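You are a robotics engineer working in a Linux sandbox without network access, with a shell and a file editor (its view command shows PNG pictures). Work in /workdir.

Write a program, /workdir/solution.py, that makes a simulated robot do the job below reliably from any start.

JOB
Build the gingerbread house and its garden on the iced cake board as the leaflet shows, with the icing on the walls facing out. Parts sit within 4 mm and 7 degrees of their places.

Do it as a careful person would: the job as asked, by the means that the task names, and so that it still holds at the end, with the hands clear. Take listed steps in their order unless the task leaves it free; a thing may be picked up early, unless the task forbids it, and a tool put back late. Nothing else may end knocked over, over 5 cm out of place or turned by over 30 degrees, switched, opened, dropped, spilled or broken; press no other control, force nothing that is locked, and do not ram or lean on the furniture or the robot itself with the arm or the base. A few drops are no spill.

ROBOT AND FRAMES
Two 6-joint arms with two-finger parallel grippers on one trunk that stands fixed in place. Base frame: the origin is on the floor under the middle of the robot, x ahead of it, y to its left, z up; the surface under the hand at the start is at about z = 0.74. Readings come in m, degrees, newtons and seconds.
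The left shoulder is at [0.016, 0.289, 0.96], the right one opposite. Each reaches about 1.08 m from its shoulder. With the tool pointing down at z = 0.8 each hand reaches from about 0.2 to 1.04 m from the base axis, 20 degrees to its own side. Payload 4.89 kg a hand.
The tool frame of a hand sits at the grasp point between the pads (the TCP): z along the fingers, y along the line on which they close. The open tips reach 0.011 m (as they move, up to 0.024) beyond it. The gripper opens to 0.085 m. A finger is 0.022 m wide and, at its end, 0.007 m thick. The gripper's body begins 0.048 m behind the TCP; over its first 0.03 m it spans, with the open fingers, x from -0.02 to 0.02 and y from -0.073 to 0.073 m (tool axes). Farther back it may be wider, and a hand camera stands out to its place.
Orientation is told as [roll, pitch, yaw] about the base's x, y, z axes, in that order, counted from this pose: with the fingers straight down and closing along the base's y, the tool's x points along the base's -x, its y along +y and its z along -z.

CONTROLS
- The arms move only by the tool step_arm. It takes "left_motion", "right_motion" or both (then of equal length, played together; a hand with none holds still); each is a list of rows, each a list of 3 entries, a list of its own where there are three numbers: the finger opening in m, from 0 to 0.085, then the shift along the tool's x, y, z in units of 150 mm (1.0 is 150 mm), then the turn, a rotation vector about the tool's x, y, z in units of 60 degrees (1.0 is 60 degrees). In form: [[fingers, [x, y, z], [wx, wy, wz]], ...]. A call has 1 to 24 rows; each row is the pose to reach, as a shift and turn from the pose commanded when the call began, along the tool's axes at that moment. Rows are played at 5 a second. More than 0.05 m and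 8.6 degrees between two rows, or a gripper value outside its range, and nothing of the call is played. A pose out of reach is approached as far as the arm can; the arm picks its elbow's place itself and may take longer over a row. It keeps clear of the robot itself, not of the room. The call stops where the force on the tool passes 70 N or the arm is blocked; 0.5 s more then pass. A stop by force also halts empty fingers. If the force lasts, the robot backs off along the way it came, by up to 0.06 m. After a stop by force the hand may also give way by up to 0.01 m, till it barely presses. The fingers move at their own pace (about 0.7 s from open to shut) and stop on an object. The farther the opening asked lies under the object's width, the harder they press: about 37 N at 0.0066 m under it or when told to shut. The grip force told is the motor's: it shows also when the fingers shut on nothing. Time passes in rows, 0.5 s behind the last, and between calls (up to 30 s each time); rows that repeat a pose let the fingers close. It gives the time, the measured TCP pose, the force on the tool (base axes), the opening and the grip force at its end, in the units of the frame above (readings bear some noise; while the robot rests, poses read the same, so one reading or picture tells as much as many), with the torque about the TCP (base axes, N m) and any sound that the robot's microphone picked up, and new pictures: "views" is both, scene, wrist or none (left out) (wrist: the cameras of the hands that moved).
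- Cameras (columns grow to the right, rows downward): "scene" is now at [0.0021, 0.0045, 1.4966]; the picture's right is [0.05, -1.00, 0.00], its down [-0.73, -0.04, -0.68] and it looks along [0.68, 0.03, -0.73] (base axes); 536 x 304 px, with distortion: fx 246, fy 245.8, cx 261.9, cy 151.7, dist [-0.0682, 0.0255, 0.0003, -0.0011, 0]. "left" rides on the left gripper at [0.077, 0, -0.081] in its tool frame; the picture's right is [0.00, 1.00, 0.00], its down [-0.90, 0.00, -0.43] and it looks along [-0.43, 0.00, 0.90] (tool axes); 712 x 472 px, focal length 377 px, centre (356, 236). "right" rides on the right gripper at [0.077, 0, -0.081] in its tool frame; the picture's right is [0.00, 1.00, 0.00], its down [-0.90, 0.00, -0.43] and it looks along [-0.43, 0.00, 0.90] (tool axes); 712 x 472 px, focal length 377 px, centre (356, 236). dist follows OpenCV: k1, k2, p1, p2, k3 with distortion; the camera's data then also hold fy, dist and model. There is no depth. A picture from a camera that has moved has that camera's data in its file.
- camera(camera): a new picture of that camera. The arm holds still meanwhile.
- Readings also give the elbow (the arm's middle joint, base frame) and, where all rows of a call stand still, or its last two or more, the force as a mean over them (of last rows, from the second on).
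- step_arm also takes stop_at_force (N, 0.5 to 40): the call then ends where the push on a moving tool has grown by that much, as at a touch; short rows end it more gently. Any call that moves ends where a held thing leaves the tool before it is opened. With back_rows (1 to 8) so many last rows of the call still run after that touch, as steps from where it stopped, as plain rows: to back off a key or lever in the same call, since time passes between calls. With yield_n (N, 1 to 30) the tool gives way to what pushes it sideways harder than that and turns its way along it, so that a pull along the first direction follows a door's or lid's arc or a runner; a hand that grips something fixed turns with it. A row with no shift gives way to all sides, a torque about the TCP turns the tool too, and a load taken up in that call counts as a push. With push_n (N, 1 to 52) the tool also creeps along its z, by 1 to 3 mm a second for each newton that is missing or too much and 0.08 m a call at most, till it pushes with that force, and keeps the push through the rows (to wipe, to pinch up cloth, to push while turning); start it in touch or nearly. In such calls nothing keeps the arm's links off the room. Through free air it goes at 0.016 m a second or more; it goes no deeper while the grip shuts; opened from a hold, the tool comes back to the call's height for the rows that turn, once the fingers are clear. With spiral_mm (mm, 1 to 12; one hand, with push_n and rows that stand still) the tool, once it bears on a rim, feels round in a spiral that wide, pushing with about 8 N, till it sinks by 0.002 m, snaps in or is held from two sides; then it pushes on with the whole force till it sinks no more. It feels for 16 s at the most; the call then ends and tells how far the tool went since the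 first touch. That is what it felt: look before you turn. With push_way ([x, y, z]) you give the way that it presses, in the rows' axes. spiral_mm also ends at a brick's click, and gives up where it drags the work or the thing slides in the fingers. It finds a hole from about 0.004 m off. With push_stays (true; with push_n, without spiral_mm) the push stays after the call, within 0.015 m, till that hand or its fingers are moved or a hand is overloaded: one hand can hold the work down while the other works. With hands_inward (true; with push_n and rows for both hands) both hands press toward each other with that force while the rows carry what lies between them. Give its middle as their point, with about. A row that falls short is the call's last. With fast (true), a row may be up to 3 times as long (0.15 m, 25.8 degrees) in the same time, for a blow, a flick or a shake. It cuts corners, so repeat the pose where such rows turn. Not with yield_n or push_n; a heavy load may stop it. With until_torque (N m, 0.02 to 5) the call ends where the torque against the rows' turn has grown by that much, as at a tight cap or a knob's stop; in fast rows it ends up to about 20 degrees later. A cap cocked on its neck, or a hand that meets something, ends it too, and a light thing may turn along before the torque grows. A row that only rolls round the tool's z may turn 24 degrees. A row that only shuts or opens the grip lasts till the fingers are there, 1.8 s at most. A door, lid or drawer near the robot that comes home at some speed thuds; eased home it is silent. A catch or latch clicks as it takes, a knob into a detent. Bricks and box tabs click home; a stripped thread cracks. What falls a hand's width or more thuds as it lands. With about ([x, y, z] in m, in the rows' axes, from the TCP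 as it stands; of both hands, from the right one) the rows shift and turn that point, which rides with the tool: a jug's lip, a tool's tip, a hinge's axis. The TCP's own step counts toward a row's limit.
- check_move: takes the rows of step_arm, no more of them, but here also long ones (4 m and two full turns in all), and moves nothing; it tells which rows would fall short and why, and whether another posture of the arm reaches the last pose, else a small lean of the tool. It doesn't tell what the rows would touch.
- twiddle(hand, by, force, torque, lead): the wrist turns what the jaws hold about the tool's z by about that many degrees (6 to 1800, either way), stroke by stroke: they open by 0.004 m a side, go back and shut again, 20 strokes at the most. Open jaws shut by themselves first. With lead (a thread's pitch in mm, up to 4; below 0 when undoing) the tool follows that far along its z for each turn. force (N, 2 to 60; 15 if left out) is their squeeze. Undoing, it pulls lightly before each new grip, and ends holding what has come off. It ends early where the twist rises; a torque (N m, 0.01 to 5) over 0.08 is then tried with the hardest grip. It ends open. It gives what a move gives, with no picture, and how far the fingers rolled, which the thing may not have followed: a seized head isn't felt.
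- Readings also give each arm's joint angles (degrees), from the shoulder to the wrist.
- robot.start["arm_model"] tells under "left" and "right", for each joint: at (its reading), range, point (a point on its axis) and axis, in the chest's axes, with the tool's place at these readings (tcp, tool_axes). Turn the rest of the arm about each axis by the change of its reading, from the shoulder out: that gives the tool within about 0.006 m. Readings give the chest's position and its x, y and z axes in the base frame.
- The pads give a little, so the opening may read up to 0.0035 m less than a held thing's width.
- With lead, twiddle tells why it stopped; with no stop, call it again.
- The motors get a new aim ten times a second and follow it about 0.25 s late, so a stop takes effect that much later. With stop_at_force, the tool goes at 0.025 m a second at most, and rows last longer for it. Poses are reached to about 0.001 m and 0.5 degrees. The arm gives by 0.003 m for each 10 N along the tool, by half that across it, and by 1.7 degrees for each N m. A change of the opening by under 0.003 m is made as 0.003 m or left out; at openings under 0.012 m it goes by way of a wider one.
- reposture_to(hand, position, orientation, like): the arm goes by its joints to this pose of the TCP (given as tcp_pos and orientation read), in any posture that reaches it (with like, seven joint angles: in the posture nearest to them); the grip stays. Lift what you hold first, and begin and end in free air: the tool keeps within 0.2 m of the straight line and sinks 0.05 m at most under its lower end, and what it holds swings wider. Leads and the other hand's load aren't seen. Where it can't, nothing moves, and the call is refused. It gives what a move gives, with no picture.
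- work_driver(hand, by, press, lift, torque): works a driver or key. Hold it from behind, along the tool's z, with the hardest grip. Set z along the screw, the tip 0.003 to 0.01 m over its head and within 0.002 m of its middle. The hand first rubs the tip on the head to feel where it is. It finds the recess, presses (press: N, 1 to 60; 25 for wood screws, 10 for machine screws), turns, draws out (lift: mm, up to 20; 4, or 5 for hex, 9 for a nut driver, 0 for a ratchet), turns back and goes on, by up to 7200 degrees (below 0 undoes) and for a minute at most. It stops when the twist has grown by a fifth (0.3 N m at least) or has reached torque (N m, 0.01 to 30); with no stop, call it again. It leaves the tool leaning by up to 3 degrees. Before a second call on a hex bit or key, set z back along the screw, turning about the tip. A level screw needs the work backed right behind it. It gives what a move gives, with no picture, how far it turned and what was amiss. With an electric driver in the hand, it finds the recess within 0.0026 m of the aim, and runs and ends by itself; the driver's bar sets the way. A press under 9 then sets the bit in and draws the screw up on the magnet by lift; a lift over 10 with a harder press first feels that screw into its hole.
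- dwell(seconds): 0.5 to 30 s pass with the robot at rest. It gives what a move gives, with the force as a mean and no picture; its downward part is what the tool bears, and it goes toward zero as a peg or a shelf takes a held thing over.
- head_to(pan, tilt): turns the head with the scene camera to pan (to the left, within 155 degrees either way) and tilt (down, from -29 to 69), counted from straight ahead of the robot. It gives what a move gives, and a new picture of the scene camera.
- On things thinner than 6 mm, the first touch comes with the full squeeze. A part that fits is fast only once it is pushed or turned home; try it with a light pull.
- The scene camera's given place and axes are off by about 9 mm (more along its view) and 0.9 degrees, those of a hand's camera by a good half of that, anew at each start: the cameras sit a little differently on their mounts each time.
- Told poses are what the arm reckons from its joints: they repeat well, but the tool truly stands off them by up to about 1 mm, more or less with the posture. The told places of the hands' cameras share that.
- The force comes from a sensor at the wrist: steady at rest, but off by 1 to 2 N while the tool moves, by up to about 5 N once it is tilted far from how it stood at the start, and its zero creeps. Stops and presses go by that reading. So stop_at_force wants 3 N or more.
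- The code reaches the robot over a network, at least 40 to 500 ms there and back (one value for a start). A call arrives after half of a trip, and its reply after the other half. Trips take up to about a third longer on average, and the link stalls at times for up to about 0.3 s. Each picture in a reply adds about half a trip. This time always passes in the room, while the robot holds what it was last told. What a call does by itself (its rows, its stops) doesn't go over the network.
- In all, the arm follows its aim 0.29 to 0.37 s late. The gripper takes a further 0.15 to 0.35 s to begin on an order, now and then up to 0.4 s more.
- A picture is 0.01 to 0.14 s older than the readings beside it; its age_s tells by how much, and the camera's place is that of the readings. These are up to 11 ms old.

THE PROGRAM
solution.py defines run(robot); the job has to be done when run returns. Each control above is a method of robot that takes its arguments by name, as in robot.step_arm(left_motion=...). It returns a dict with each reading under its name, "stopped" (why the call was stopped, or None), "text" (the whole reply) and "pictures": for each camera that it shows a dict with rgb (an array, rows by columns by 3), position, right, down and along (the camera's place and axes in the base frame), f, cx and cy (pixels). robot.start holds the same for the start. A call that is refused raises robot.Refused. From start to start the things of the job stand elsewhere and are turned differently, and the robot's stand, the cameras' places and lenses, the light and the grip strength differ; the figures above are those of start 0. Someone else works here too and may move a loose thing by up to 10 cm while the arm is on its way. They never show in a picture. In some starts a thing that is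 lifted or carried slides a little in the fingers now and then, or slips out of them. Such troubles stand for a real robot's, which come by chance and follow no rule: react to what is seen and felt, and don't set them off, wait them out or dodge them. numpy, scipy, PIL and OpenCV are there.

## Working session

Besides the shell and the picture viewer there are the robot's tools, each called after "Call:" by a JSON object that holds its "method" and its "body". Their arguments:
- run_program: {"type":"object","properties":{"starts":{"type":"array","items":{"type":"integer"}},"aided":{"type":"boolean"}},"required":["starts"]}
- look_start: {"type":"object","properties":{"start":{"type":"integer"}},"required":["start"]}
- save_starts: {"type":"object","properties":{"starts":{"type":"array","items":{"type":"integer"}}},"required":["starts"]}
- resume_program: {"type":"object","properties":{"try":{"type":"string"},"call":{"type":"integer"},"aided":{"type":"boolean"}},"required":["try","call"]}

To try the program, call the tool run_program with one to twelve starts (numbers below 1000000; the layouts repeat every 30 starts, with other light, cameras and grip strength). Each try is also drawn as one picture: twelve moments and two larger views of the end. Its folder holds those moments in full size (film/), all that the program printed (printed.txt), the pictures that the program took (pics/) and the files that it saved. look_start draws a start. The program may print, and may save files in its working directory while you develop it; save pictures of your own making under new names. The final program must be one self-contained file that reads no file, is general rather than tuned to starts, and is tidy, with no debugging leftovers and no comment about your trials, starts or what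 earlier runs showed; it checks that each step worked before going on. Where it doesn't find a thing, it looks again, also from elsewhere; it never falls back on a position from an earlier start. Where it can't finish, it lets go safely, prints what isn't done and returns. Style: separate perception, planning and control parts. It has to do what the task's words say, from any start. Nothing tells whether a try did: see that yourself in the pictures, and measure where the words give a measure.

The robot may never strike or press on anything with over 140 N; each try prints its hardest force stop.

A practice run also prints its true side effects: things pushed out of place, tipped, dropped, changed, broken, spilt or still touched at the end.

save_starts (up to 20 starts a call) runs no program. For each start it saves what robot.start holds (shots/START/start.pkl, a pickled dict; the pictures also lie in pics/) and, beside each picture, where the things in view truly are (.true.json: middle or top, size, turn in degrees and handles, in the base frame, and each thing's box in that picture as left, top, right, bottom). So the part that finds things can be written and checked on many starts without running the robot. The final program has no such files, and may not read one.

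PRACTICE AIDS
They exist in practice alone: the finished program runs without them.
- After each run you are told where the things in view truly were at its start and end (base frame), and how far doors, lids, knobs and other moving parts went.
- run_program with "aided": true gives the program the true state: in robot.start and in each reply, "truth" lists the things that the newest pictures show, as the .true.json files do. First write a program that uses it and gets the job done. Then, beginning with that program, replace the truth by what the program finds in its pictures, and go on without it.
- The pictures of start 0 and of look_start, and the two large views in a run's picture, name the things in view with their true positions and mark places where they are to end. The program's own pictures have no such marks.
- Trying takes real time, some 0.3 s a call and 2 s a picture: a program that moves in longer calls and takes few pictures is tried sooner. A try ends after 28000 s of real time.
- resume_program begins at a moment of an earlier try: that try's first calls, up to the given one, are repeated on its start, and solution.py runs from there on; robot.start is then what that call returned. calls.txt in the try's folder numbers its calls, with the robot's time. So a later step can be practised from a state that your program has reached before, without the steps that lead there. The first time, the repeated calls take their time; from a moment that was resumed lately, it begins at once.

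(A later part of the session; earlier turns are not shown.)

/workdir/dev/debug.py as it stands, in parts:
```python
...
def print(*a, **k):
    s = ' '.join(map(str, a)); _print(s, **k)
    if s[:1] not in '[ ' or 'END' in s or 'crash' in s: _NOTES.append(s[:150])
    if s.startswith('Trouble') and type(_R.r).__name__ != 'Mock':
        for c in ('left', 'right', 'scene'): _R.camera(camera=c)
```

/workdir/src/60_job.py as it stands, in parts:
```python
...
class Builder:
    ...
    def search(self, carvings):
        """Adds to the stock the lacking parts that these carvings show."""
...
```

View /workdir/v/a.png

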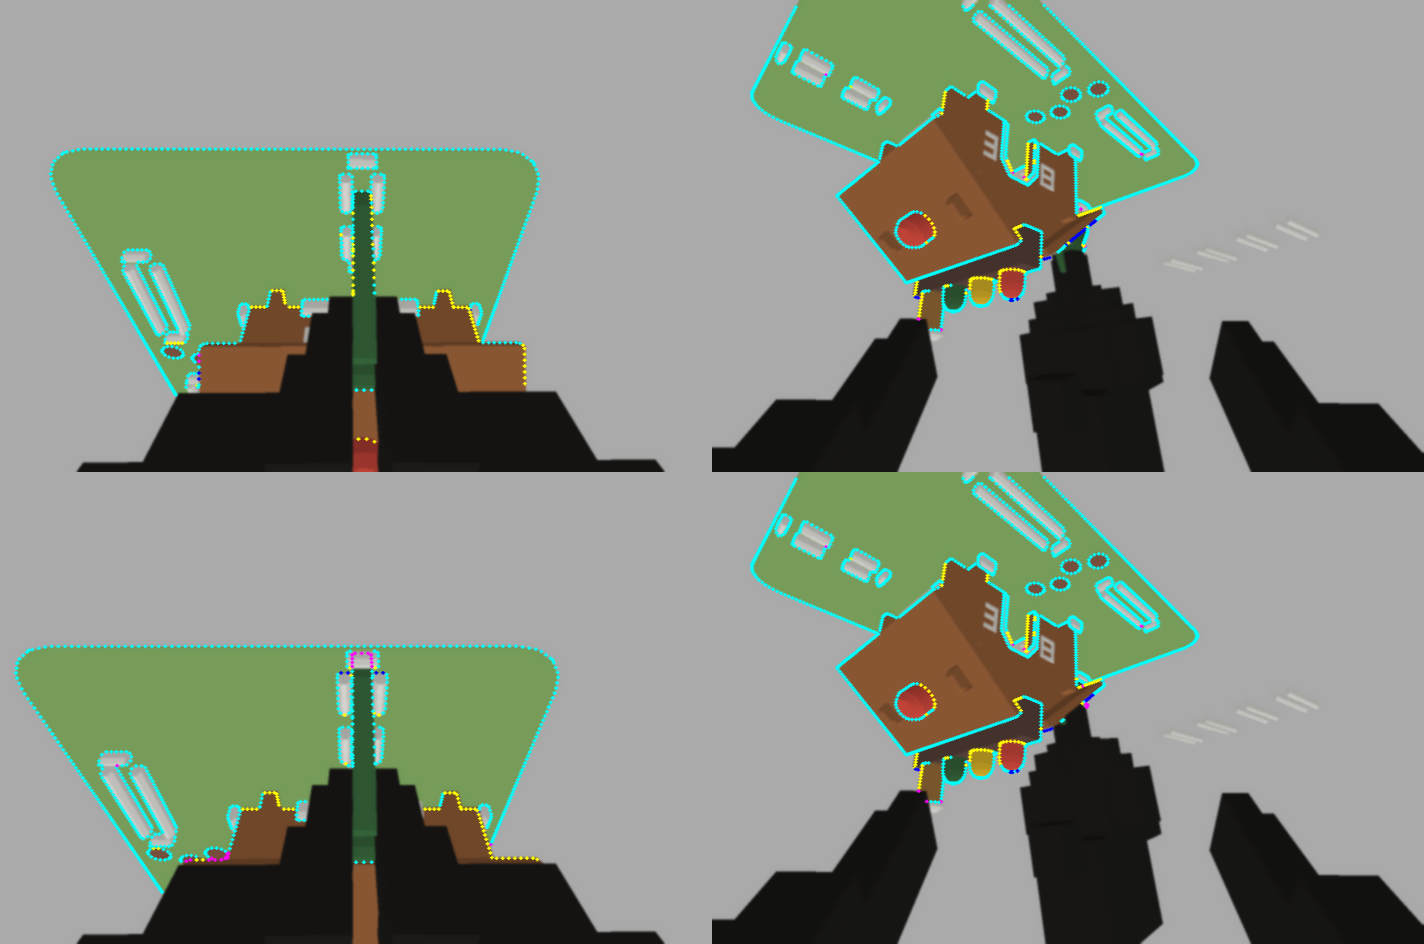

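Call:
{"method": "run_program", "body": {"starts": [100,101,102,103], "aided": true}}

```text
start 100: the program ran to its end; ended at 735 s after 367 calls; force stops 0; side effects: none; picture: runs/015_start100/film.png
truly, at the start (base frame, m): iced cake board middle [0.594, 0.081, 0.752], turned -84.0 degrees; side wall middle [0.54, 0.425, 0.781], turned -90.0 degrees; side wall middle [0.59, 0.425, 0.781], turned -90.0 degrees; door gable middle [0.65, 0.425, 0.799], turned -90.0 degrees; window gable middle [0.71, 0.425, 0.799], turned -90.0 degrees; roof panel middle [0.455, 0.455, 0.761], turned 95.0 degrees; roof panel middle [0.49, -0.23, 0.761], turned -90.0 degrees; chocolate ridge bar middle [0.565, 0.3, 0.763], turned -90.0 degrees; gumdrop middle [0.595, -0.28, 0.777], turned -90.0 degrees; gumdrop middle [0.595, -0.13, 0.777], turned -90.0 degrees; gumdrop middle [0.595, -0.23, 0.777], turned -90.0 degrees; wafer chimney middle [0.595, -0.18, 0.785], turned -90.0 degrees; swirl lollipop middle [0.596, -0.33, 0.794], turned -90.0 degrees; low tree half middle [0.66, -0.145, 0.78], turned -90.0 degrees; tall tree half middle [0.71, -0.145, 0.789], turned -90.0 degrees; low tree half middle [0.66, -0.23, 0.78], turned -90.0 degrees
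truly, at the end (base frame, m): iced cake board middle [0.594, 0.081, 0.752], turned -84.0 degrees; side wall middle [0.625, 0.039, 0.779], turned 6.0 degrees; door gable middle [0.576, 0.079, 0.797], turned -85.0 degrees; window gable middle [0.665, 0.089, 0.797], turned -85.0 degrees; roof panel middle [0.615, 0.135, 0.825], turned -174.0 degrees; roof panel middle [0.625, 0.033, 0.825], turned 6.0 degrees; chocolate ridge bar middle [0.62, 0.084, 0.846], turned -84.0 degrees; gumdrop middle [0.573, 0.08, 0.863], turned -25.0 degrees; gumdrop middle [0.605, 0.083, 0.863], turned -51.0 degrees; gumdrop middle [0.636, 0.086, 0.863], turned -53.0 degrees; wafer chimney middle [0.669, 0.09, 0.871], turned -83.0 degrees; swirl lollipop middle [0.536, -0.049, 0.789], turned -83.0 degrees; low tree half middle [0.61, 0.196, 0.778], turned -85.0 degrees; tall tree half middle [0.633, -0.027, 0.787], turned -175.0 degrees; low tree half middle [0.632, -0.027, 0.778], turned -85.0 degrees; tall tree half middle [0.61, 0.197, 0.787], turned 6.0 degrees
                                                                                                                                                                                                                                                                                                                                                                                                                                                                                   
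                                                                                                                                                                                                                                                                                                                                                                                                                                                                                                                    
                                                                                                                                                                                                                                                                                                                                                                                                                                                                                                                    
                                                                                                                                                                                                                                                                                                                                                                                                                                                                                                                    
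                                                                                                                                                                                                                                                                                                                                                                                                                                                                                                                    
[367 735s c70] END built 18

start 101: the program ran to its end; ended at 725 s after 376 calls; force stops 0; side effects: none; picture: runs/015_start101/film.png
truly, at the start (base frame, m): iced cake board middle [0.722, 0.083, 0.752], turned -170.0 degrees; side wall middle [0.69, 0.425, 0.781], turned -90.0 degrees; side wall middle [0.74, 0.425, 0.781], turned -90.0 degrees; door gable middle [0.8, 0.425, 0.799], turned -90.0 degrees; window gable middle [0.86, 0.425, 0.799], turned -90.0 degrees; roof panel middle [0.586, 0.484, 0.761], turned -177.0 degrees; roof panel middle [0.64, -0.23, 0.761], turned -90.0 degrees; chocolate ridge bar middle [0.677, 0.305, 0.763], turned -83.0 degrees; gumdrop middle [0.745, -0.28, 0.777], turned -90.0 degrees; gumdrop middle [0.745, -0.13, 0.777], turned -90.0 degrees; gumdrop middle [0.745, -0.23, 0.777], turned -90.0 degrees; wafer chimney middle [0.745, -0.18, 0.785], turned -90.0 degrees; swirl lollipop middle [0.746, -0.33, 0.794], turned -90.0 degrees; low tree half middle [0.81, -0.145, 0.78], turned -90.0 degrees; tall tree half middle [0.86, -0.145, 0.789], turned -90.0 degrees; low tree half middle [0.81, -0.23, 0.78], turned -90.0 degrees
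truly, at the end (base frame, m): iced cake board middle [0.722, 0.083, 0.752], turned -170.0 degrees; side wall middle [0.771, 0.063, 0.779], turned 100.0 degrees; side wall middle [0.683, 0.048, 0.779], turned -80.0 degrees; door gable middle [0.719, 0.099, 0.797], turned -171.0 degrees; window gable middle [0.734, 0.01, 0.797], turned -170.0 degrees; roof panel middle [0.777, 0.064, 0.825], turned 100.0 degrees; roof panel middle [0.676, 0.046, 0.825], turned -80.0 degrees; chocolate ridge bar middle [0.726, 0.054, 0.846], turned -170.0 degrees; gumdrop middle [0.718, 0.102, 0.863], turned -51.0 degrees; gumdrop middle [0.724, 0.07, 0.863], turned -48.0 degrees; gumdrop middle [0.729, 0.038, 0.863], turned -50.0 degrees; wafer chimney middle [0.735, 0.008, 0.871], turned -79.0 degrees; swirl lollipop middle [0.589, 0.133, 0.789], turned 10.0 degrees; low tree half middle [0.617, 0.036, 0.778], turned -170.0 degrees; tall tree half middle [0.838, 0.076, 0.787], turned -81.0 degrees; low tree half middle [0.838, 0.075, 0.778], turned 10.0 degrees
                                                                                                                                                                                                                                                                                                                                                                                                                                                                                   
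                                                                                                                                                                                                                                                                                                                                                                                                                                                                                                                    
                                                                                                                                                                                                                                                                                                                                                                                                                                                                                                                    
                                                                                                                                                                                                                                                                                                                                                                                                                                                                                                                    
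                                                                                                                                                                                                                                                                                                                                                                                                                                                                                                                    
[376 725s c74] END built 18

start 102: the program ran to its end; ended at 737 s after 351 calls; force stops 0; side effects: none; picture: runs/015_start102/film.png
truly, at the start (base frame, m): iced cake board middle [0.709, -0.027, 0.752], turned -91.0 degrees; side wall middle [0.64, 0.325, 0.781], turned -90.0 degrees; side wall middle [0.69, 0.325, 0.781], turned -90.0 degrees; door gable middle [0.75, 0.325, 0.799], turned -90.0 degrees; window gable middle [0.81, 0.325, 0.799], turned -90.0 degrees; roof panel middle [0.567, 0.325, 0.761], turned -90.0 degrees; roof panel middle [0.59, -0.33, 0.761], turned -90.0 degrees; chocolate ridge bar middle [0.665, 0.2, 0.763], turned -90.0 degrees; gumdrop middle [0.695, -0.38, 0.777], turned -90.0 degrees; gumdrop middle [0.695, -0.23, 0.777], turned -90.0 degrees; gumdrop middle [0.695, -0.33, 0.777], turned -90.0 degrees; wafer chimney middle [0.695, -0.28, 0.785], turned -90.0 degrees; swirl lollipop middle [0.696, -0.43, 0.794], turned -90.0 degrees; low tree half middle [0.76, -0.245, 0.78], turned -90.0 degrees; tall tree half middle [0.81, -0.245, 0.789], turned -90.0 degrees; low tree half middle [0.76, -0.33, 0.78], turned -90.0 degrees
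truly, at the end (base frame, m): iced cake board middle [0.709, -0.027, 0.752], turned -91.0 degrees; side wall middle [0.736, -0.072, 0.779], turned -1.0 degrees; door gable middle [0.692, -0.027, 0.797], turned -90.0 degrees; window gable middle [0.781, -0.028, 0.797], turned -90.0 degrees; roof panel middle [0.738, 0.023, 0.825], turned 179.0 degrees; roof panel middle [0.736, -0.079, 0.825], turned -1.0 degrees; chocolate ridge bar middle [0.736, -0.028, 0.846], turned -90.0 degrees; gumdrop middle [0.687, -0.028, 0.863], turned -31.0 degrees; gumdrop middle [0.72, -0.028, 0.863], turned -59.0 degrees; gumdrop middle [0.751, -0.029, 0.863], turned -59.0 degrees; wafer chimney middle [0.784, -0.03, 0.871], turned -62.0 degrees; swirl lollipop middle [0.636, -0.149, 0.789], turned -90.0 degrees; low tree half middle [0.737, 0.085, 0.778], turned -91.0 degrees; tall tree half middle [0.737, 0.086, 0.787], turned -1.0 degrees; low tree half middle [0.736, -0.139, 0.778], turned -91.0 degrees; tall tree half middle [0.736, -0.138, 0.787], turned -1.0 degrees
                                                                                                                                                                                                                                                                                                                                                                                                                                                                                   
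                                                                                                                                                                                                                                                                                                                                                                                                                                                                                                                    
                                                                                                                                                                                                                                                                                                                                                                                                                                                                                                                    
                                                                                                                                                                                                                                                                                                                                                                                                                                                                                                                    
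                                                                                                                                                                                                                                                                                                                                                                                                                                                                                                                    
[351 737s c68] END built 18

start 103: the program ran to its end; ended at 718 s after 358 calls; force stops 0; side effects: none; picture: runs/015_start103/film.png
truly, at the start (base frame, m): iced cake board middle [0.575, 0.037, 0.752], turned -177.0 degrees; side wall middle [0.517, 0.361, 0.781], turned -90.0 degrees; side wall middle [0.567, 0.362, 0.781], turned -90.0 degrees; door gable middle [0.627, 0.362, 0.799], turned -90.0 degrees; window gable middle [0.687, 0.362, 0.799], turned -90.0 degrees; roof panel middle [0.425, 0.387, 0.761], turned -61.0 degrees; roof panel middle [0.49, -0.28, 0.761], turned -90.0 degrees; chocolate ridge bar middle [0.62, 0.23, 0.763], turned -89.0 degrees; gumdrop middle [0.595, -0.33, 0.777], turned -90.0 degrees; gumdrop middle [0.595, -0.18, 0.777], turned -90.0 degrees; gumdrop middle [0.595, -0.28, 0.777], turned -90.0 degrees; wafer chimney middle [0.595, -0.23, 0.785], turned -90.0 degrees; swirl lollipop middle [0.596, -0.38, 0.794], turned -90.0 degrees; low tree half middle [0.66, -0.195, 0.78], turned -90.0 degrees; tall tree half middle [0.71, -0.195, 0.789], turned -90.0 degrees; low tree half middle [0.66, -0.28, 0.78], turned -90.0 degrees
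truly, at the end (base frame, m): iced cake board middle [0.575, 0.037, 0.752], turned -177.0 degrees; side wall middle [0.621, 0.012, 0.779], turned 93.0 degrees; side wall middle [0.531, 0.007, 0.779], turned -87.0 degrees; door gable middle [0.574, 0.054, 0.797], turned -177.0 degrees; window gable middle [0.579, -0.035, 0.797], turned -178.0 degrees; roof panel middle [0.627, 0.011, 0.825], turned 93.0 degrees; roof panel middle [0.525, 0.007, 0.825], turned -87.0 degrees; chocolate ridge bar middle [0.576, 0.01, 0.846], turned -177.0 degrees; gumdrop middle [0.574, 0.057, 0.863], turned -56.0 degrees; gumdrop middle [0.575, 0.026, 0.863], turned -56.0 degrees; wafer chimney middle [0.58, -0.037, 0.872], turned -86.0 degrees; swirl lollipop middle [0.452, 0.1, 0.789], turned 3.0 degrees; low tree half middle [0.689, 0.015, 0.778], turned 2.0 degrees; tall tree half middle [0.689, 0.014, 0.787], turned -88.0 degrees; low tree half middle [0.465, 0.004, 0.778], turned 2.0 degrees; tall tree half middle [0.465, 0.004, 0.787], turned -88.0 degrees
                                                                                                                                                                                                                                                                                                                                                                                                                                                                                   
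                                                                                                                                                                                                                                                                                                                                                                                                                                                                                                                    
                                                                                                                                                                                                                                                                                                                                                                                                                                                                                                                    
                                                                                                                                                                                                                                                                                                                                                                                                                                                                                                                    
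                                                                                                                                                                                                                                                                                                                                                                                                                                                                                                                    
[358 718s c70] END built 18
```

```bash
cd /workdir; export OMP_NUM_THREADS=1 OPENBLAS_NUM_THREADS=1; grep -E "MOCK|Trouble|Traceback|sits" /tmp/m/c.log
cat > dev/sum.py <<'E'
import sys,re,glob,numpy as np
for d in sorted(sum((glob.glob(f'/workdir/runs/{a}*') for a in sys.argv[1:]),[])):
    print('==',d); plan=''; nm=0
    for l in open(d+'/printed.txt'):
        if l.startswith('@@') or not l.strip(): continue
        l=l.rstrip()
        if 'PLAN' in l: plan=' '.join(l.split('PLAN')[1].split(' at ')[0].split()); nm=0; continue
        m=re.search(r'rel \[(.*?)\] slid \[(.*?)\] agr (.*?) cov (\S+) board (.*?) off (.*)',l)
        if m:
            rel,sl,ag,cov,bo,off=(np.array(g.split(),float) for g in m.groups()); nm+=1
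            bad=(len(sl)==6 and (np.abs(sl[:3]).max()>2 or np.abs(sl[3:]).max()>2.5)) or (len(sl)==2 and (sl[0]>2.2 or sl[1]>3)) or ag.max()<.6 or ag.min()<.15 or cov[0]<.65 or bo.min()<.5 or off.max()>1.5 or nm>3
            if bad: print(plan,'|',' '.join(l.split()))
        elif 'pick agr' in l:
            a,c=map(float,re.search(r'agr (\S+) cov (\S+)',l).groups())
            if a*c<.55: print(plan,'|',' '.join(l.split()))
        elif 'fingers' in l and l[0]=='[':
            if float(l.split()[-1])>5: print(plan,'|',l)
        elif l.startswith('    ') or ' calib ' in l: pass
        elif ' search ' in l:
            low=[x for x in re.findall(r'[a-z ]{4,6}:\d\.\d\d',l) if float(x[-4:])<.5]
            if low: print('search low',low)
        else: print(plan,'|',l[:200])
E
python dev/sum.py 015; grep -c @@ runs/015*/printed.txt; grep -h -A8 "PLAN 17" runs/015*/printed.txt | grep rel
```

```text
MOCK 10 placed 18 maxerr [0.9 2.3 2.2 5.2 5.3 0.7] sim 617 pics 154 calls 320 hits [] real 100
MOCK 12 placed 18 maxerr [1.3 2.3 1.6 4.2 4.4 0.8] sim 618 pics 154 calls 320 hits [] real 118
MOCK 13 placed 18 maxerr [1.3 2.2 2.1 4.2 5.8 1. ] sim 617 pics 150 calls 317 hits [] real 84
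MOCK 14 placed 18 maxerr [1.8 2.3 1.8 4.8 5.6 0.9] sim 603 pics 150 calls 314 hits [] real 111
MOCK 15 placed 18 maxerr [1.4 2.3 2.5 5.9 4.9 0.9] sim 628 pics 148 calls 321 hits [(130, 'left', 'roof panel')] real 101
MOCK 16 placed 18 maxerr [1.1 2.  0.8 5.1 2.5 0.7] sim 633 pics 158 calls 325 hits [] real 107
MOCK 17 placed 18 maxerr [0.6 2.5 1.1 5.  4.5 1. ] sim 630 pics 156 calls 328 hits [] real 97
MOCK 18 placed 18 maxerr [1.3 2.2 1.3 5.1 4.1 0.5] sim 624 pics 152 calls 319 hits [] real 60
MOCK 19 placed 18 maxerr [1.2 2.7 1.1 2.5 2.6 0.8] sim 637 pics 148 calls 321 hits [] real 58
MOCK 20 placed 18 maxerr [1.3 2.2 1.8 3.4 4.9 1.9] sim 613 pics 146 calls 311 hits [] real 61
MOCK 21 placed 18 maxerr [2.1 2.8 1.  4.6 6.4 1.2] sim 613 pics 150 calls 317 hits [] real 64
MOCK 22 placed 18 maxerr [1.6 2.  1.2 4.7 5.9 0.7] sim 615 pics 150 calls 318 hits [] real 63
MOCK 23 placed 18 maxerr [1.  2.7 1.  5.6 5.2 0.7] sim 615 pics 154 calls 324 hits [] real 68
MOCK 24 placed 18 maxerr [0.8 2.  2.2 4.4 5.8 1. ] sim 626 pics 150 calls 321 hits [] real 70
MOCK 25 placed 18 maxerr [1.5 2.7 1.3 4.3 5.1 0.7] sim 622 pics 156 calls 329 hits [] real 75
== /workdir/runs/015_start100
search low [' fence:0.46', ' fence:0.44']
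0 side wall left lean 0 | [34 97s c22] rel [ 0.9 -0. 3.1 0.1 -3.9 -0.4] slid [-3.9 -0.1 -2.3 -0.1 3.8 0. ] agr 0.75 0.92 cov 0.92 board 0.91 0.95 off 0.2 0.2
0 side wall left lean 0 | [36 100s c22] rel [ 0.1 0. 13.9 -0.1 -0.3 0.1] slid [-3.9 -0. -2.6 -0.1 3.8 0. ] agr 0.77 0.82 cov 0.91 board 0.94 0.95 off 0.2 0.3
0 side wall left lean 0 | [39 104s c22] rel [-0.2 -0. -0.2 -0.1 0.3 0.1] slid [-3.9 -0.1 -2.3 -0. 3.7 0. ] agr 0.75 0.94 cov 0.90 board 0.93 0.95 off 0.3 0.3
0 side wall left lean 0 | [42 108s c23] rel [ 0.1 0.1 -0.6 -0.1 -0.2 0.1] slid [0.6 0.3] agr 0.77 0.94 cov 0.93 board 0.93 0.96 off 0.4 0.3
7 chimney right lean 0 | [181 378s c42] rel [ 0.7 -0.7 -2. -2.1 -1.8 -0. ] slid [2.5 2.7] agr 0.77 0.71 cov 0.90 board 0.94 0.87 off 0.4 0.2
17 lollipop right lean 0 | [365 727s c70] rel [ 0.1 -0.2 -0.2 0.7 3. 0.5] slid [2.3 3.1] agr 0.92 0.81 cov 0.86 board 0.93 0.91 off 0.4 0.3
17 lollipop right lean 0 | [367 735s c70] END built 18
17 lollipop right lean 0 | [367 735s c70] END built 18
== /workdir/runs/015_start101
8 green gumdrop right lean 0 | [186 372s c45] rel [ 2.3 -1.4 22.9 -4.6 -7.5 0. ] slid [-1.8 -0.2 -0.1 0.1 8.7 -0.2] agr 0.73 0.49 cov 0.77 board 0.86 0.92 off 0.4 0.2
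8 green gumdrop right lean 0 | [194 384s c47] rel [-0.2 -0. 0.2 0.2 -0.3 0. ] slid [1.3 0.4] agr 0.90 0.56 cov 0.81 board 0.85 0.92 off 0.6 0.4
9 yellow gumdrop right lean 0 | [210 412s c50] rel [ 0.4 -0.1 0.5 0.1 0.4 0. ] slid [ 1.7 -0. -0.7 0. -2.6 -0. ] agr 0.75 0.82 cov 0.93 board 0.92 0.92 off 0.3 0.1
14 tall tree half right lean 0 | [313 603s c64] rel [-0.2 0.6 1. -0.3 -0.9 0.2] slid [-0.6 0.1 -0.3 0.5 -0.2 0.4] agr 0.71 0.82 cov 0.86 board 0.91 0.91 off 0.3 0.2
14 tall tree half right lean 0 | [316 607s c64] rel [-0.2 1. 0.2 0. -0.6 0.1] slid [1.3 0.6] agr 0.82 0.89 cov 0.95 board 0.92 0.89 off 0.4 0.2
15 fence right lean 14 | [334 641s c67] rel [-0.1 1.8 -0.5 3.1 0.8 0.1] slid [0.9 3.2] agr 0.80 0.84 cov 0.97 board 0.76 0.90 off 0.3 0.3
16 fence right lean 0 | [344 665s c69] rel [ 1.8 0.4 20.1 1.3 0.4 -0.3] slid [ 0.3 -0.1 -0.7 -0.4 -0.9 0. ] agr 0.85 0.81 cov 0.93 board 0.86 0.45 off 0.4 0.3
16 fence right lean 0 | [347 670s c69] rel [-0.1 -0.3 -0.5 -0.9 -0. -0.1] slid [ 0.2 -0.1 -0.6 -0.3 0.1 0.2] agr 0.68 0.62 cov 0.95 board 0.85 0.37 off 0.3 0.4
17 lollipop right lean 0 | [374 718s c74] rel [ 0.2 0.2 -0.7 -3.1 -1.6 -0.9] slid [2.7 3.6] agr 0.94 0.42 cov 0.81 board 0.94 0.81 off 0.8 0.4
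17 lollipop right lean 0 | [376 725s c74] END built 18
17 lollipop right lean 0 | [376 725s c74] END built 18
== /workdir/runs/015_start102
2 window gable left lean 0 | [64 158s c24]    fingers 6.35 6.8 5.1
3 door gable left lean 0 | [82 194s c26]    fingers 6.35 6.8 5.5
8 green gumdrop right lean 0 | [183 399s c43] rel [-0.4 0.2 0.2 1.4 -0.7 0. ] slid [ 0.7 0. -0.1 0. -2.7 -0. ] agr 0.74 0.79 cov 0.91 board 0.93 0.93 off 0.4 0.4
10 red gumdrop right lean 0 | [221 464s c49] rel [-0.1 -0.4 -0.3 0.1 0.7 0. ] slid [2.3 0.7] agr 0.78 0.90 cov 0.98 board 0.90 0.95 off 0.8 0.6
11 low tree half right lean 0 | [231 486s c50] rel [ 0.1 -0.6 18. 0.1 -0.4 0.3] slid [-0.6 -0. -0.1 0.1 0.4 0. ] agr 0.94 0.17 cov 0.47 board 0.90 0.96 off 0.7 0.4
11 low tree half right lean 0 | [234 492s c51] rel [-0.6 -0.4 0.1 -0.1 1.3 -0.3] slid [ 0.7 0.1 -0.1 -0. -0.7 0.1] agr 0.83 0.41 cov 0.48 board 0.89 0.95 off 0.8 0.6
17 lollipop right lean 0 | [349 730s c68] rel [-0.2 -0.1 -0. 2. 2.4 -0.7] slid [2.2 3.2] agr 0.88 0.70 cov 0.82 board 0.95 0.92 off 0.6 0.5
17 lollipop right lean 0 | [351 737s c68] END built 18
17 lollipop right lean 0 | [351 737s c68] END built 18
== /workdir/runs/015_start103
1 side wall left lean 0 | [47 123s c23]    ! stopped in row 10 (left hand): the force on the tool changed by as much as was asked; the  None [-0.5, 0.2, 0.3] [-1.1, 2.7, 2.7]
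7 chimney right lean 0 | [166 353s c41] rel [-0.1 0.3 -1.4 -1. -2.1 -0. ] slid [2.8 2.4] agr 0.76 0.69 cov 0.92 board 0.94 0.92 off 0.6 0.2
14 tall tree half right lean 0 | [292 585s c60] rel [ 0. 0.2 72.8 0.4 1.7 -0.1] slid [ 3. 0.2 -0.5 0.5 -1.7 0.1] agr 0.48 0.77 cov 0.74 board 0.95 0.95 off 0.5 0.3
15 fence right lean 0 | [311 627s c62] rel [-2.6 -0.2 19.6 0.7 0.2 0.8] slid [ 0.3 0. -0.4 -0.2 -0.2 -0.5] agr 0.94 0.96 cov 0.96 board 0.91 0.33 off 0.6 0.5
15 fence right lean 0 | [314 631s c63] rel [ 0. 0.1 0.1 -0.6 0.2 0. ] slid [ 0. 0. -0.1 -0.3 0.5 -0.6] agr 0.60 0.81 cov 0.96 board 0.89 0.22 off 0.9 0.8
15 fence right lean 0 | [317 636s c64] rel [ 0.3 0.4 -0.4 1.2 -0.1 -0.4] slid [0.5 1.3] agr 0.86 0.94 cov 0.98 board 0.92 0.47 off 0.9 0.8
16 fence right lean 0 | [329 662s c65] rel [ 1.2 0.1 20.1 0.7 0.1 -0.4] slid [ 0.8 -0. 0. -0.2 -0.4 0.3] agr 0.88 0.88 cov 0.93 board 0.92 0.46 off 0.5 0.4
16 fence right lean 0 | [334 669s c66] rel [ 0.3 -0.1 -0.5 -0.6 -0.3 -0.1] slid [0.5 0. 0.2 0. 0.4 0.4] agr 0.77 0.81 cov 0.96 board 0.90 0.36 off 0.4 0.3
17 lollipop right lean 0 | [356 711s c70] rel [-0.6 0.8 -0.1 2.1 3.4 0. ] slid [2.1 4.1] agr 0.89 0.57 cov 0.82 board 0.97 0.87 off 0.6 0.6
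17 lollipop right lean 0 | [358 718s c70] END built 18
17 lollipop right lean 0 | [358 718s c70] END built 18
runs/015_start100/printed.txt:77
runs/015_start101/printed.txt:79
runs/015_start102/printed.txt:73
runs/015_start103/printed.txt:75
[358 715s c68]    rel [ 0.4  0.4 27.  -1.  -0.5 -1. ] slid [-0.4  0.1 -0.2  0.4  1.   1.1] agr 0.79 0.87 cov 0.91 board 0.95 0.93 off 0.4 0.2
[362 722s c69]    rel [-0.3  0.5 -0.2  0.  -0.   0.4] slid [-0.3  0.  -0.4  0.4  0.9  0.7] agr 0.81 0.84 cov 0.90 board 0.93 0.90 off 0.4 0.1
[365 727s c70]    rel [ 0.1 -0.2 -0.2  0.7  3.   0.5] slid [2.3 3.1] agr 0.92 0.81 cov 0.86 board 0.93 0.91 off 0.4 0.3
[366 706s c72]    rel [ 1.  -1.6 29.  -0.9 -0.2 -0.5] slid [-0.7 -0.1  0.1  0.4  0.6  0.3] agr 0.77 0.86 cov 0.84 board 0.92 0.81 off 0.7 0.3
[371 714s c73]    rel [-0.  -0.7 -0.3 -0.7  0.3 -1.5] slid [-0.5 -0.2 -0.1  0.2  0.9  1.7] agr 0.84 0.68 cov 0.70 board 0.92 0.83 off 0.8 0.3
[374 718s c74]    rel [ 0.2  0.2 -0.7 -3.1 -1.6 -0.9] slid [2.7 3.6] agr 0.94 0.42 cov 0.81 board 0.94 0.81 off 0.8 0.4
[341 716s c66]    rel [-1.5 -1.3 29.7  0.1  1.3  0.1] slid [ 0.6 -0.1 -0.6 -0.8 -0.  -0. ] agr 0.73 0.95 cov 0.87 board 0.93 0.93 off 0.4 0.4
[346 725s c67]    rel [ 0.2  0.6  0.   0.6 -0.3 -0.1] slid [ 0.7 -0.1 -0.7 -0.7 -0.4  0.2] agr 0.78 0.84 cov 0.89 board 0.95 0.93 off 0.5 0.3
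[349 730s c68]    rel [-0.2 -0.1 -0.   2.   2.4 -0.7] slid [2.2 3.2] agr 0.88 0.70 cov 0.82 board 0.95 0.92 off 0.6 0.5
[348 698s c68]    rel [-0.8 -0.6 29.4 -0.1 -0.2 -0.4] slid [ 0.5  0.  -0.3  0.2  0.4  0.6] agr 0.76 0.75 cov 0.82 board 0.97 0.84 off 0.5 0.3
[353 706s c69]    rel [-0.4 -0.7 -0.4 -0.6 -0.2 -0.4] slid [ 0.4 -0.  -0.5  0.3  0.8  1.1] agr 0.92 0.62 cov 0.71 board 0.97 0.88 off 0.6 0.6
[356 711s c70]    rel [-0.6  0.8 -0.1  2.1  3.4  0. ] slid [2.1 4.1] agr 0.89 0.57 cov 0.82 board 0.97 0.87 off 0.6 0.6
```

Call:
{"method": "run_program", "body": {"starts": [104,105,106,107,108,109,110,111,112,113,114,115], "aided": true}}

```text
start 104: the program ran to its end; ended at 857 s after 362 calls; force stops 0; side effects: none; picture: runs/016_start104/film.png
truly, at the start (base frame, m): iced cake board middle [0.624, 0.058, 0.752], turned 177.0 degrees; side wall middle [0.57, 0.434, 0.781], turned -89.0 degrees; side wall middle [0.62, 0.434, 0.781], turned -89.0 degrees; door gable middle [0.68, 0.435, 0.799], turned -89.0 degrees; window gable middle [0.74, 0.435, 0.799], turned -89.0 degrees; roof panel middle [0.462, 0.42, 0.761], turned -78.0 degrees; roof panel middle [0.545, -0.214, 0.761], turned 1.0 degrees; chocolate ridge bar middle [0.597, 0.309, 0.763], turned -89.0 degrees; gumdrop middle [0.645, -0.28, 0.777], turned -90.0 degrees; gumdrop middle [0.645, -0.13, 0.777], turned -90.0 degrees; gumdrop middle [0.645, -0.23, 0.777], turned -90.0 degrees; wafer chimney middle [0.645, -0.18, 0.785], turned -90.0 degrees; swirl lollipop middle [0.646, -0.33, 0.794], turned -90.0 degrees; low tree half middle [0.71, -0.145, 0.78], turned -90.0 degrees; tall tree half middle [0.76, -0.145, 0.789], turned -90.0 degrees; low tree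 half middle [0.71, -0.23, 0.78], turned -90.0 degrees
truly, at the end (base frame, m): iced cake board middle [0.624, 0.058, 0.752], turned 177.0 degrees; side wall middle [0.667, 0.028, 0.779], turned 87.0 degrees; side wall middle [0.577, 0.033, 0.779], turned -93.0 degrees; door gable middle [0.624, 0.076, 0.797], turned 177.0 degrees; window gable middle [0.62, -0.015, 0.797], turned 177.0 degrees; roof panel middle [0.571, 0.033, 0.825], turned -93.0 degrees; roof panel middle [0.673, 0.028, 0.825], turned 87.0 degrees; chocolate ridge bar middle [0.622, 0.03, 0.846], turned 177.0 degrees; gumdrop middle [0.624, 0.078, 0.863], turned -63.0 degrees; gumdrop middle [0.623, 0.047, 0.863], turned -61.0 degrees; gumdrop middle [0.621, 0.014, 0.863], turned -61.0 degrees; wafer chimney middle [0.619, -0.018, 0.871], turned -61.0 degrees; swirl lollipop middle [0.504, 0.132, 0.789], turned -2.0 degrees; low tree half middle [0.51, 0.036, 0.778], turned -3.0 degrees; tall tree half middle [0.734, 0.024, 0.787], turned -92.0 degrees; low tree half middle [0.734, 0.025, 0.778], turned -3.0 degrees
                                                                                                                                                                                                                                                                                                                                                                                                                                                                                  
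                                                                                                                                                                                                                                                                                                                                                                                                                                                                                                                    
                                                                                                                                                                                                                                                                                                                                                                                                                                                                                                                    
                                                                                                                                                                                                                                                                                                                                                                                                                                                                                                                    
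                                                                                                                                                                                                                                                                                                                                                                                                                                                                                                                    
[362 857s c115] END built 18

start 105: the simulator could not run this start; take another

start 106: the program ran to its end; ended at 934 s after 394 calls; force stops 0; side effects: none; picture: runs/016_start106/film.png
truly, at the start (base frame, m): iced cake board middle [0.547, -0.018, 0.752], turned -86.0 degrees; side wall middle [0.47, 0.328, 0.781], turned -88.0 degrees; side wall middle [0.52, 0.329, 0.781], turned -88.0 degrees; door gable middle [0.58, 0.331, 0.799], turned -88.0 degrees; window gable middle [0.64, 0.333, 0.799], turned -88.0 degrees; roof panel middle [0.381, 0.275, 0.761], turned -169.0 degrees; roof panel middle [0.44, -0.33, 0.761], turned -90.0 degrees; chocolate ridge bar middle [0.499, 0.203, 0.763], turned -88.0 degrees; gumdrop middle [0.545, -0.38, 0.777], turned -90.0 degrees; gumdrop middle [0.545, -0.23, 0.777], turned -90.0 degrees; gumdrop middle [0.545, -0.33, 0.777], turned -90.0 degrees; wafer chimney middle [0.545, -0.28, 0.785], turned -90.0 degrees; swirl lollipop middle [0.546, -0.43, 0.794], turned -90.0 degrees; low tree half middle [0.61, -0.245, 0.78], turned -90.0 degrees; tall tree half middle [0.66, -0.245, 0.789], turned -90.0 degrees; low tree half middle [0.61, -0.33, 0.78], turned -90.0 degrees
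truly, at the end (base frame, m): iced cake board middle [0.546, -0.018, 0.752], turned -86.0 degrees; side wall middle [0.578, -0.061, 0.779], turned 4.0 degrees; door gable middle [0.529, -0.019, 0.797], turned -86.0 degrees; window gable middle [0.619, -0.013, 0.797], turned -86.0 degrees; roof panel middle [0.57, 0.035, 0.825], turned -176.0 degrees; roof panel middle [0.577, -0.067, 0.825], turned 4.0 degrees; chocolate ridge bar middle [0.574, -0.017, 0.846], turned -86.0 degrees; gumdrop middle [0.526, -0.021, 0.863], turned -27.0 degrees; gumdrop middle [0.558, -0.018, 0.863], turned -55.0 degrees; gumdrop middle [0.59, -0.016, 0.863], turned -55.0 degrees; wafer chimney middle [0.621, -0.014, 0.871], turned -58.0 degrees; swirl lollipop middle [0.484, -0.142, 0.789], turned -85.0 degrees; low tree half middle [0.567, 0.096, 0.778], turned -86.0 degrees; tall tree half middle [0.567, 0.096, 0.787], turned 4.0 degrees; low tree half middle [0.583, -0.127, 0.778], turned -86.0 degrees; tall tree half middle [0.583, -0.128, 0.787], turned 3.0 degrees
                                                                                                                                                                                                                                                                                                                                                                                                                                                                                  
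                                                                                                                                                                                                                                                                                                                                                                                                                                                                                                                    
                                                                                                                                                                                                                                                                                                                                                                                                                                                                                                                    
                                                                                                                                                                                                                                                                                                                                                                                                                                                                                                                    
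                                                                                                                                                                                                                                                                                                                                                                                                                                                                                                                    
[394 934s c121] END built 18

start 107: the simulator could not run this start; take another

start 108: the program ran to its end; ended at 886 s after 376 calls; force stops 0; side effects: none; picture: runs/016_start108/film.png
truly, at the start (base frame, m): iced cake board middle [0.607, -0.013, 0.752], turned -94.0 degrees; side wall middle [0.52, 0.33, 0.781], turned -90.0 degrees; side wall middle [0.57, 0.329, 0.781], turned -90.0 degrees; door gable middle [0.63, 0.329, 0.799], turned -90.0 degrees; window gable middle [0.69, 0.329, 0.799], turned -90.0 degrees; roof panel middle [0.431, 0.329, 0.761], turned -71.0 degrees; roof panel middle [0.491, -0.395, 0.761], turned -88.0 degrees; chocolate ridge bar middle [0.629, 0.231, 0.763], turned 77.0 degrees; gumdrop middle [0.595, -0.38, 0.777], turned -90.0 degrees; gumdrop middle [0.595, -0.23, 0.777], turned -90.0 degrees; gumdrop middle [0.595, -0.33, 0.777], turned -90.0 degrees; wafer chimney middle [0.595, -0.28, 0.785], turned -90.0 degrees; swirl lollipop middle [0.596, -0.43, 0.794], turned -90.0 degrees; low tree half middle [0.66, -0.245, 0.78], turned -90.0 degrees; tall tree half middle [0.71, -0.245, 0.789], turned -90.0 degrees; low tree half middle [0.66, -0.33, 0.78], turned -90.0 degrees
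truly, at the end (base frame, m): iced cake board middle [0.607, -0.013, 0.752], turned -94.0 degrees; side wall middle [0.637, 0.03, 0.779], turned 176.0 degrees; side wall middle [0.631, -0.06, 0.779], turned -4.0 degrees; door gable middle [0.589, -0.013, 0.797], turned -94.0 degrees; window gable middle [0.679, -0.018, 0.797], turned -94.0 degrees; roof panel middle [0.637, 0.036, 0.825], turned 176.0 degrees; roof panel middle [0.631, -0.067, 0.825], turned -4.0 degrees; chocolate ridge bar middle [0.634, -0.016, 0.846], turned 87.0 degrees; gumdrop middle [0.586, -0.013, 0.863], turned -34.0 degrees; gumdrop middle [0.619, -0.015, 0.863], turned -62.0 degrees; gumdrop middle [0.65, -0.017, 0.863], turned -62.0 degrees; wafer chimney middle [0.684, -0.019, 0.871], turned -64.0 degrees; swirl lollipop middle [0.528, -0.132, 0.789], turned -94.0 degrees; low tree half middle [0.642, 0.096, 0.778], turned -94.0 degrees; tall tree half middle [0.642, 0.096, 0.787], turned -4.0 degrees; low tree half middle [0.627, -0.127, 0.778], turned -94.0 degrees
                                                                                                                                                                                                                                                                                                                                                                                                                                                                                  
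                                                                                                                                                                                                                                                                                                                                                                                                                                                                                                                    
                                                                                                                                                                                                                                                                                                                                                                                                                                                                                                                    
                                                                                                                                                                                                                                                                                                                                                                                                                                                                                                                    
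                                                                                                                                                                                                                                                                                                                                                                                                                                                                                                                    
[376 886s c114] END built 18

start 109: the simulator could not run this start; take another

start 110: the program ran to its end; ended at 990 s after 380 calls; force stops 0; side effects: none; picture: runs/016_start110/film.png
truly, at the start (base frame, m): iced cake board middle [0.491, 0.122, 0.752], turned -5.0 degrees; side wall middle [0.476, 0.433, 0.781], turned -87.0 degrees; side wall middle [0.526, 0.435, 0.781], turned -87.0 degrees; door gable middle [0.586, 0.439, 0.799], turned -87.0 degrees; window gable middle [0.646, 0.443, 0.799], turned -87.0 degrees; roof panel middle [0.404, 0.428, 0.761], turned -87.0 degrees; roof panel middle [0.465, -0.276, 0.761], turned -101.0 degrees; chocolate ridge bar middle [0.44, 0.28, 0.763], turned 84.0 degrees; gumdrop middle [0.545, -0.28, 0.777], turned -90.0 degrees; gumdrop middle [0.545, -0.13, 0.777], turned -90.0 degrees; gumdrop middle [0.545, -0.23, 0.777], turned -90.0 degrees; wafer chimney middle [0.545, -0.18, 0.785], turned -90.0 degrees; swirl lollipop middle [0.546, -0.33, 0.794], turned -90.0 degrees; low tree half middle [0.61, -0.145, 0.78], turned -90.0 degrees; tall tree half middle [0.66, -0.145, 0.789], turned -90.0 degrees; low tree half middle [0.61, -0.23, 0.78], turned -90.0 degrees
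truly, at the end (base frame, m): iced cake board middle [0.491, 0.122, 0.752], turned -5.0 degrees; side wall middle [0.538, 0.145, 0.779], turned 85.0 degrees; door gable middle [0.489, 0.105, 0.797], turned -6.0 degrees; window gable middle [0.498, 0.195, 0.797], turned 174.0 degrees; roof panel middle [0.443, 0.156, 0.825], turned -96.0 degrees; roof panel middle [0.545, 0.145, 0.825], turned 84.0 degrees; chocolate ridge bar middle [0.493, 0.15, 0.846], turned -6.0 degrees; gumdrop middle [0.488, 0.103, 0.863], turned -64.0 degrees; gumdrop middle [0.491, 0.135, 0.863], turned -65.0 degrees; gumdrop middle [0.494, 0.167, 0.863], turned -64.0 degrees; wafer chimney middle [0.499, 0.199, 0.871], turned -64.0 degrees; swirl lollipop middle [0.606, 0.041, 0.789], turned -5.0 degrees; low tree half middle [0.605, 0.139, 0.778], turned -6.0 degrees; tall tree half middle [0.383, 0.161, 0.787], turned -96.0 degrees; low tree half middle [0.383, 0.16, 0.778], turned -6.0 degrees; tall tree half middle [0.605, 0.139, 0.787], turned -96.0 degrees
                                                                                                                                                                                                                                                                                                                                                                                                                                                                                  
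                                                                                                                                                                                                                                                                                                                                                                                                                                                                                                                    
                                                                                                                                                                                                                                                                                                                                                                                                                                                                                                                    
                                                                                                                                                                                                                                                                                                                                                                                                                                                                                                                    
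                                                                                                                                                                                                                                                                                                                                                                                                                                                                                                                    
[380 990s c121] END built 18

start 111: the simulator could not run this start; take another

start 112: the program ran to its end; ended at 1047 s after 402 calls; force stops 0; side effects: none; picture: runs/016_start112/film.png
truly, at the start (base frame, m): iced cake board middle [0.497, 0.003, 0.752], turned 178.0 degrees; side wall middle [0.472, 0.398, 0.781], turned -85.0 degrees; side wall middle [0.522, 0.403, 0.781], turned -85.0 degrees; door gable middle [0.582, 0.408, 0.799], turned -85.0 degrees; window gable middle [0.642, 0.413, 0.799], turned -85.0 degrees; roof panel middle [0.375, 0.46, 0.761], turned -75.0 degrees; roof panel middle [0.44, -0.28, 0.761], turned -90.0 degrees; chocolate ridge bar middle [0.589, 0.278, 0.763], turned -49.0 degrees; gumdrop middle [0.545, -0.33, 0.777], turned -90.0 degrees; gumdrop middle [0.545, -0.18, 0.777], turned -90.0 degrees; gumdrop middle [0.545, -0.28, 0.777], turned -90.0 degrees; wafer chimney middle [0.545, -0.23, 0.785], turned -90.0 degrees; swirl lollipop middle [0.546, -0.38, 0.794], turned -90.0 degrees; low tree half middle [0.61, -0.195, 0.78], turned -90.0 degrees; tall tree half middle [0.66, -0.195, 0.789], turned -90.0 degrees; low tree half middle [0.61, -0.28, 0.78], turned -90.0 degrees
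truly, at the end (base frame, m): iced cake board middle [0.497, 0.003, 0.752], turned 178.0 degrees; side wall middle [0.541, -0.026, 0.779], turned 88.0 degrees; side wall middle [0.451, -0.024, 0.779], turned -92.0 degrees; door gable middle [0.497, 0.02, 0.797], turned 178.0 degrees; window gable middle [0.495, -0.07, 0.797], turned 179.0 degrees; roof panel middle [0.445, -0.024, 0.825], turned -92.0 degrees; roof panel middle [0.547, -0.027, 0.825], turned 88.0 degrees; chocolate ridge bar middle [0.496, -0.025, 0.846], turned 178.0 degrees; gumdrop middle [0.497, 0.023, 0.863], turned -61.0 degrees; gumdrop middle [0.496, -0.008, 0.863], turned -61.0 degrees; gumdrop middle [0.495, -0.041, 0.863], turned -60.0 degrees; wafer chimney middle [0.494, -0.072, 0.871], turned -59.0 degrees; swirl lollipop middle [0.378, 0.077, 0.789], turned -2.0 degrees; low tree half middle [0.608, -0.029, 0.778], turned -1.0 degrees; tall tree half middle [0.608, -0.029, 0.787], turned -92.0 degrees; low tree half middle [0.384, -0.022, 0.778], turned -2.0 degrees
                                                                                                                                                                                                                                                                                                                                                                                                                                                                                 
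                                                                                                                                                                                                                                                                                                                                                                                                                                                                                                                    
                                                                                                                                                                                                                                                                                                                                                                                                                                                                                                                    
                                                                                                                                                                                                                                                                                                                                                                                                                                                                                                                    
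                                                                                                                                                                                                                                                                                                                                                                                                                                                                                                                    
[402 1046s c120] END built 18

start 113: the program ran to its end; ended at 917 s after 371 calls; force stops 0; side effects: none; picture: runs/016_start113/film.png
truly, at the start (base frame, m): iced cake board middle [0.644, 0.032, 0.752], turned -86.0 degrees; side wall middle [0.637, 0.384, 0.781], turned -93.0 degrees; side wall middle [0.687, 0.381, 0.781], turned -93.0 degrees; door gable middle [0.747, 0.379, 0.799], turned -93.0 degrees; window gable middle [0.807, 0.376, 0.799], turned -93.0 degrees; roof panel middle [0.555, 0.334, 0.761], turned -79.0 degrees; roof panel middle [0.59, -0.28, 0.761], turned -90.0 degrees; chocolate ridge bar middle [0.727, 0.238, 0.763], turned 77.0 degrees; gumdrop middle [0.695, -0.33, 0.777], turned -90.0 degrees; gumdrop middle [0.695, -0.18, 0.777], turned -90.0 degrees; gumdrop middle [0.695, -0.28, 0.777], turned -90.0 degrees; wafer chimney middle [0.695, -0.23, 0.785], turned -90.0 degrees; swirl lollipop middle [0.696, -0.38, 0.794], turned -90.0 degrees; low tree half middle [0.76, -0.195, 0.78], turned -90.0 degrees; tall tree half middle [0.81, -0.195, 0.789], turned -90.0 degrees; low tree half middle [0.76, -0.28, 0.78], turned -90.0 degrees
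truly, at the end (base frame, m): iced cake board middle [0.644, 0.032, 0.752], turned -86.0 degrees; side wall middle [0.675, -0.01, 0.779], turned 4.0 degrees; door gable middle [0.627, 0.031, 0.797], turned -86.0 degrees; window gable middle [0.717, 0.038, 0.797], turned -86.0 degrees; roof panel middle [0.668, 0.086, 0.825], turned -175.0 degrees; roof panel middle [0.676, -0.016, 0.825], turned 5.0 degrees; chocolate ridge bar middle [0.672, 0.035, 0.846], turned 95.0 degrees; gumdrop middle [0.624, 0.031, 0.863], turned -26.0 degrees; gumdrop middle [0.656, 0.034, 0.863], turned -55.0 degrees; gumdrop middle [0.689, 0.037, 0.863], turned -55.0 degrees; wafer chimney middle [0.721, 0.04, 0.871], turned -83.0 degrees; swirl lollipop middle [0.581, -0.095, 0.789], turned -86.0 degrees; low tree half middle [0.664, 0.146, 0.778], turned -85.0 degrees; tall tree half middle [0.664, 0.146, 0.787], turned 5.0 degrees; low tree half middle [0.68, -0.078, 0.778], turned -86.0 degrees; tall tree half middle [0.68, -0.077, 0.787], turned 4.0 degrees
                                                                                                                                                                                                                                                                                                                                                                                                                                                                                  
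                                                                                                                                                                                                                                                                                                                                                                                                                                                                                                                    
                                                                                                                                                                                                                                                                                                                                                                                                                                                                                                                    
                                                                                                                                                                                                                                                                                                                                                                                                                                                                                                                    
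                                                                                                                                                                                                                                                                                                                                                                                                                                                                                                                    
[371 917s c113] END built 18

start 114: the program ran to its end; ended at 965 s after 408 calls; force stops 0; side effects: none; picture: runs/016_start114/film.png
truly, at the start (base frame, m): iced cake board middle [0.679, 0.084, 0.752], turned 6.0 degrees; side wall middle [0.633, 0.433, 0.781], turned -91.0 degrees; side wall middle [0.683, 0.432, 0.781], turned -91.0 degrees; door gable middle [0.743, 0.431, 0.799], turned -91.0 degrees; window gable middle [0.803, 0.43, 0.799], turned -91.0 degrees; roof panel middle [0.549, 0.454, 0.761], turned 112.0 degrees; roof panel middle [0.6, -0.181, 0.761], turned 102.0 degrees; chocolate ridge bar middle [0.656, 0.308, 0.763], turned -91.0 degrees; gumdrop middle [0.695, -0.28, 0.777], turned -90.0 degrees; gumdrop middle [0.695, -0.13, 0.777], turned -90.0 degrees; gumdrop middle [0.695, -0.23, 0.777], turned -90.0 degrees; wafer chimney middle [0.695, -0.18, 0.785], turned -90.0 degrees; swirl lollipop middle [0.696, -0.33, 0.794], turned -90.0 degrees; low tree half middle [0.76, -0.145, 0.78], turned -90.0 degrees; tall tree half middle [0.81, -0.145, 0.789], turned -90.0 degrees; low tree half middle [0.76, -0.23, 0.78], turned -90.0 degrees
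truly, at the end (base frame, m): iced cake board middle [0.679, 0.084, 0.752], turned 6.0 degrees; side wall middle [0.631, 0.107, 0.779], turned -84.0 degrees; side wall middle [0.721, 0.116, 0.779], turned 96.0 degrees; door gable middle [0.681, 0.066, 0.797], turned 6.0 degrees; window gable middle [0.672, 0.156, 0.797], turned -174.0 degrees; roof panel middle [0.625, 0.105, 0.825], turned -84.0 degrees; roof panel middle [0.6, -0.181, 0.761], turned 102.0 degrees; chocolate ridge bar middle [0.676, 0.112, 0.846], turned -174.0 degrees; gumdrop middle [0.681, 0.064, 0.863], turned -54.0 degrees; gumdrop middle [0.678, 0.095, 0.863], turned -52.0 degrees; gumdrop middle [0.674, 0.127, 0.863], turned -54.0 degrees; wafer chimney middle [0.671, 0.161, 0.871], turned -54.0 degrees; swirl lollipop middle [0.807, 0.025, 0.789], turned 6.0 degrees; low tree half middle [0.787, 0.123, 0.778], turned 6.0 degrees; tall tree half middle [0.565, 0.1, 0.787], turned -84.0 degrees; low tree half middle [0.564, 0.1, 0.778], turned 6.0 degrees
                                                                                                                                                                                                                                                                     
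                                                                                                                                                                                                                                                                                                                                                                                                                                                                                                                    
                                                                                                                                                                                                                                                                                                                                                                                                                                                                                                                    
                                                                                                                                                                                                                                                                                                                                                                                                                                                                                                                    
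                                                                                                                                                                                                                                                                                                                                                                                                                                                                                                                    
Trouble: the ridge bar isn't where it was.
Trouble: the right hand finds no place to watch from.
Trouble: the right hand finds no place to watch from.
Trouble: the right hand finds no place to watch from.
[408 965s c125] END built 17

start 115: the simulator could not run this start; take another
```

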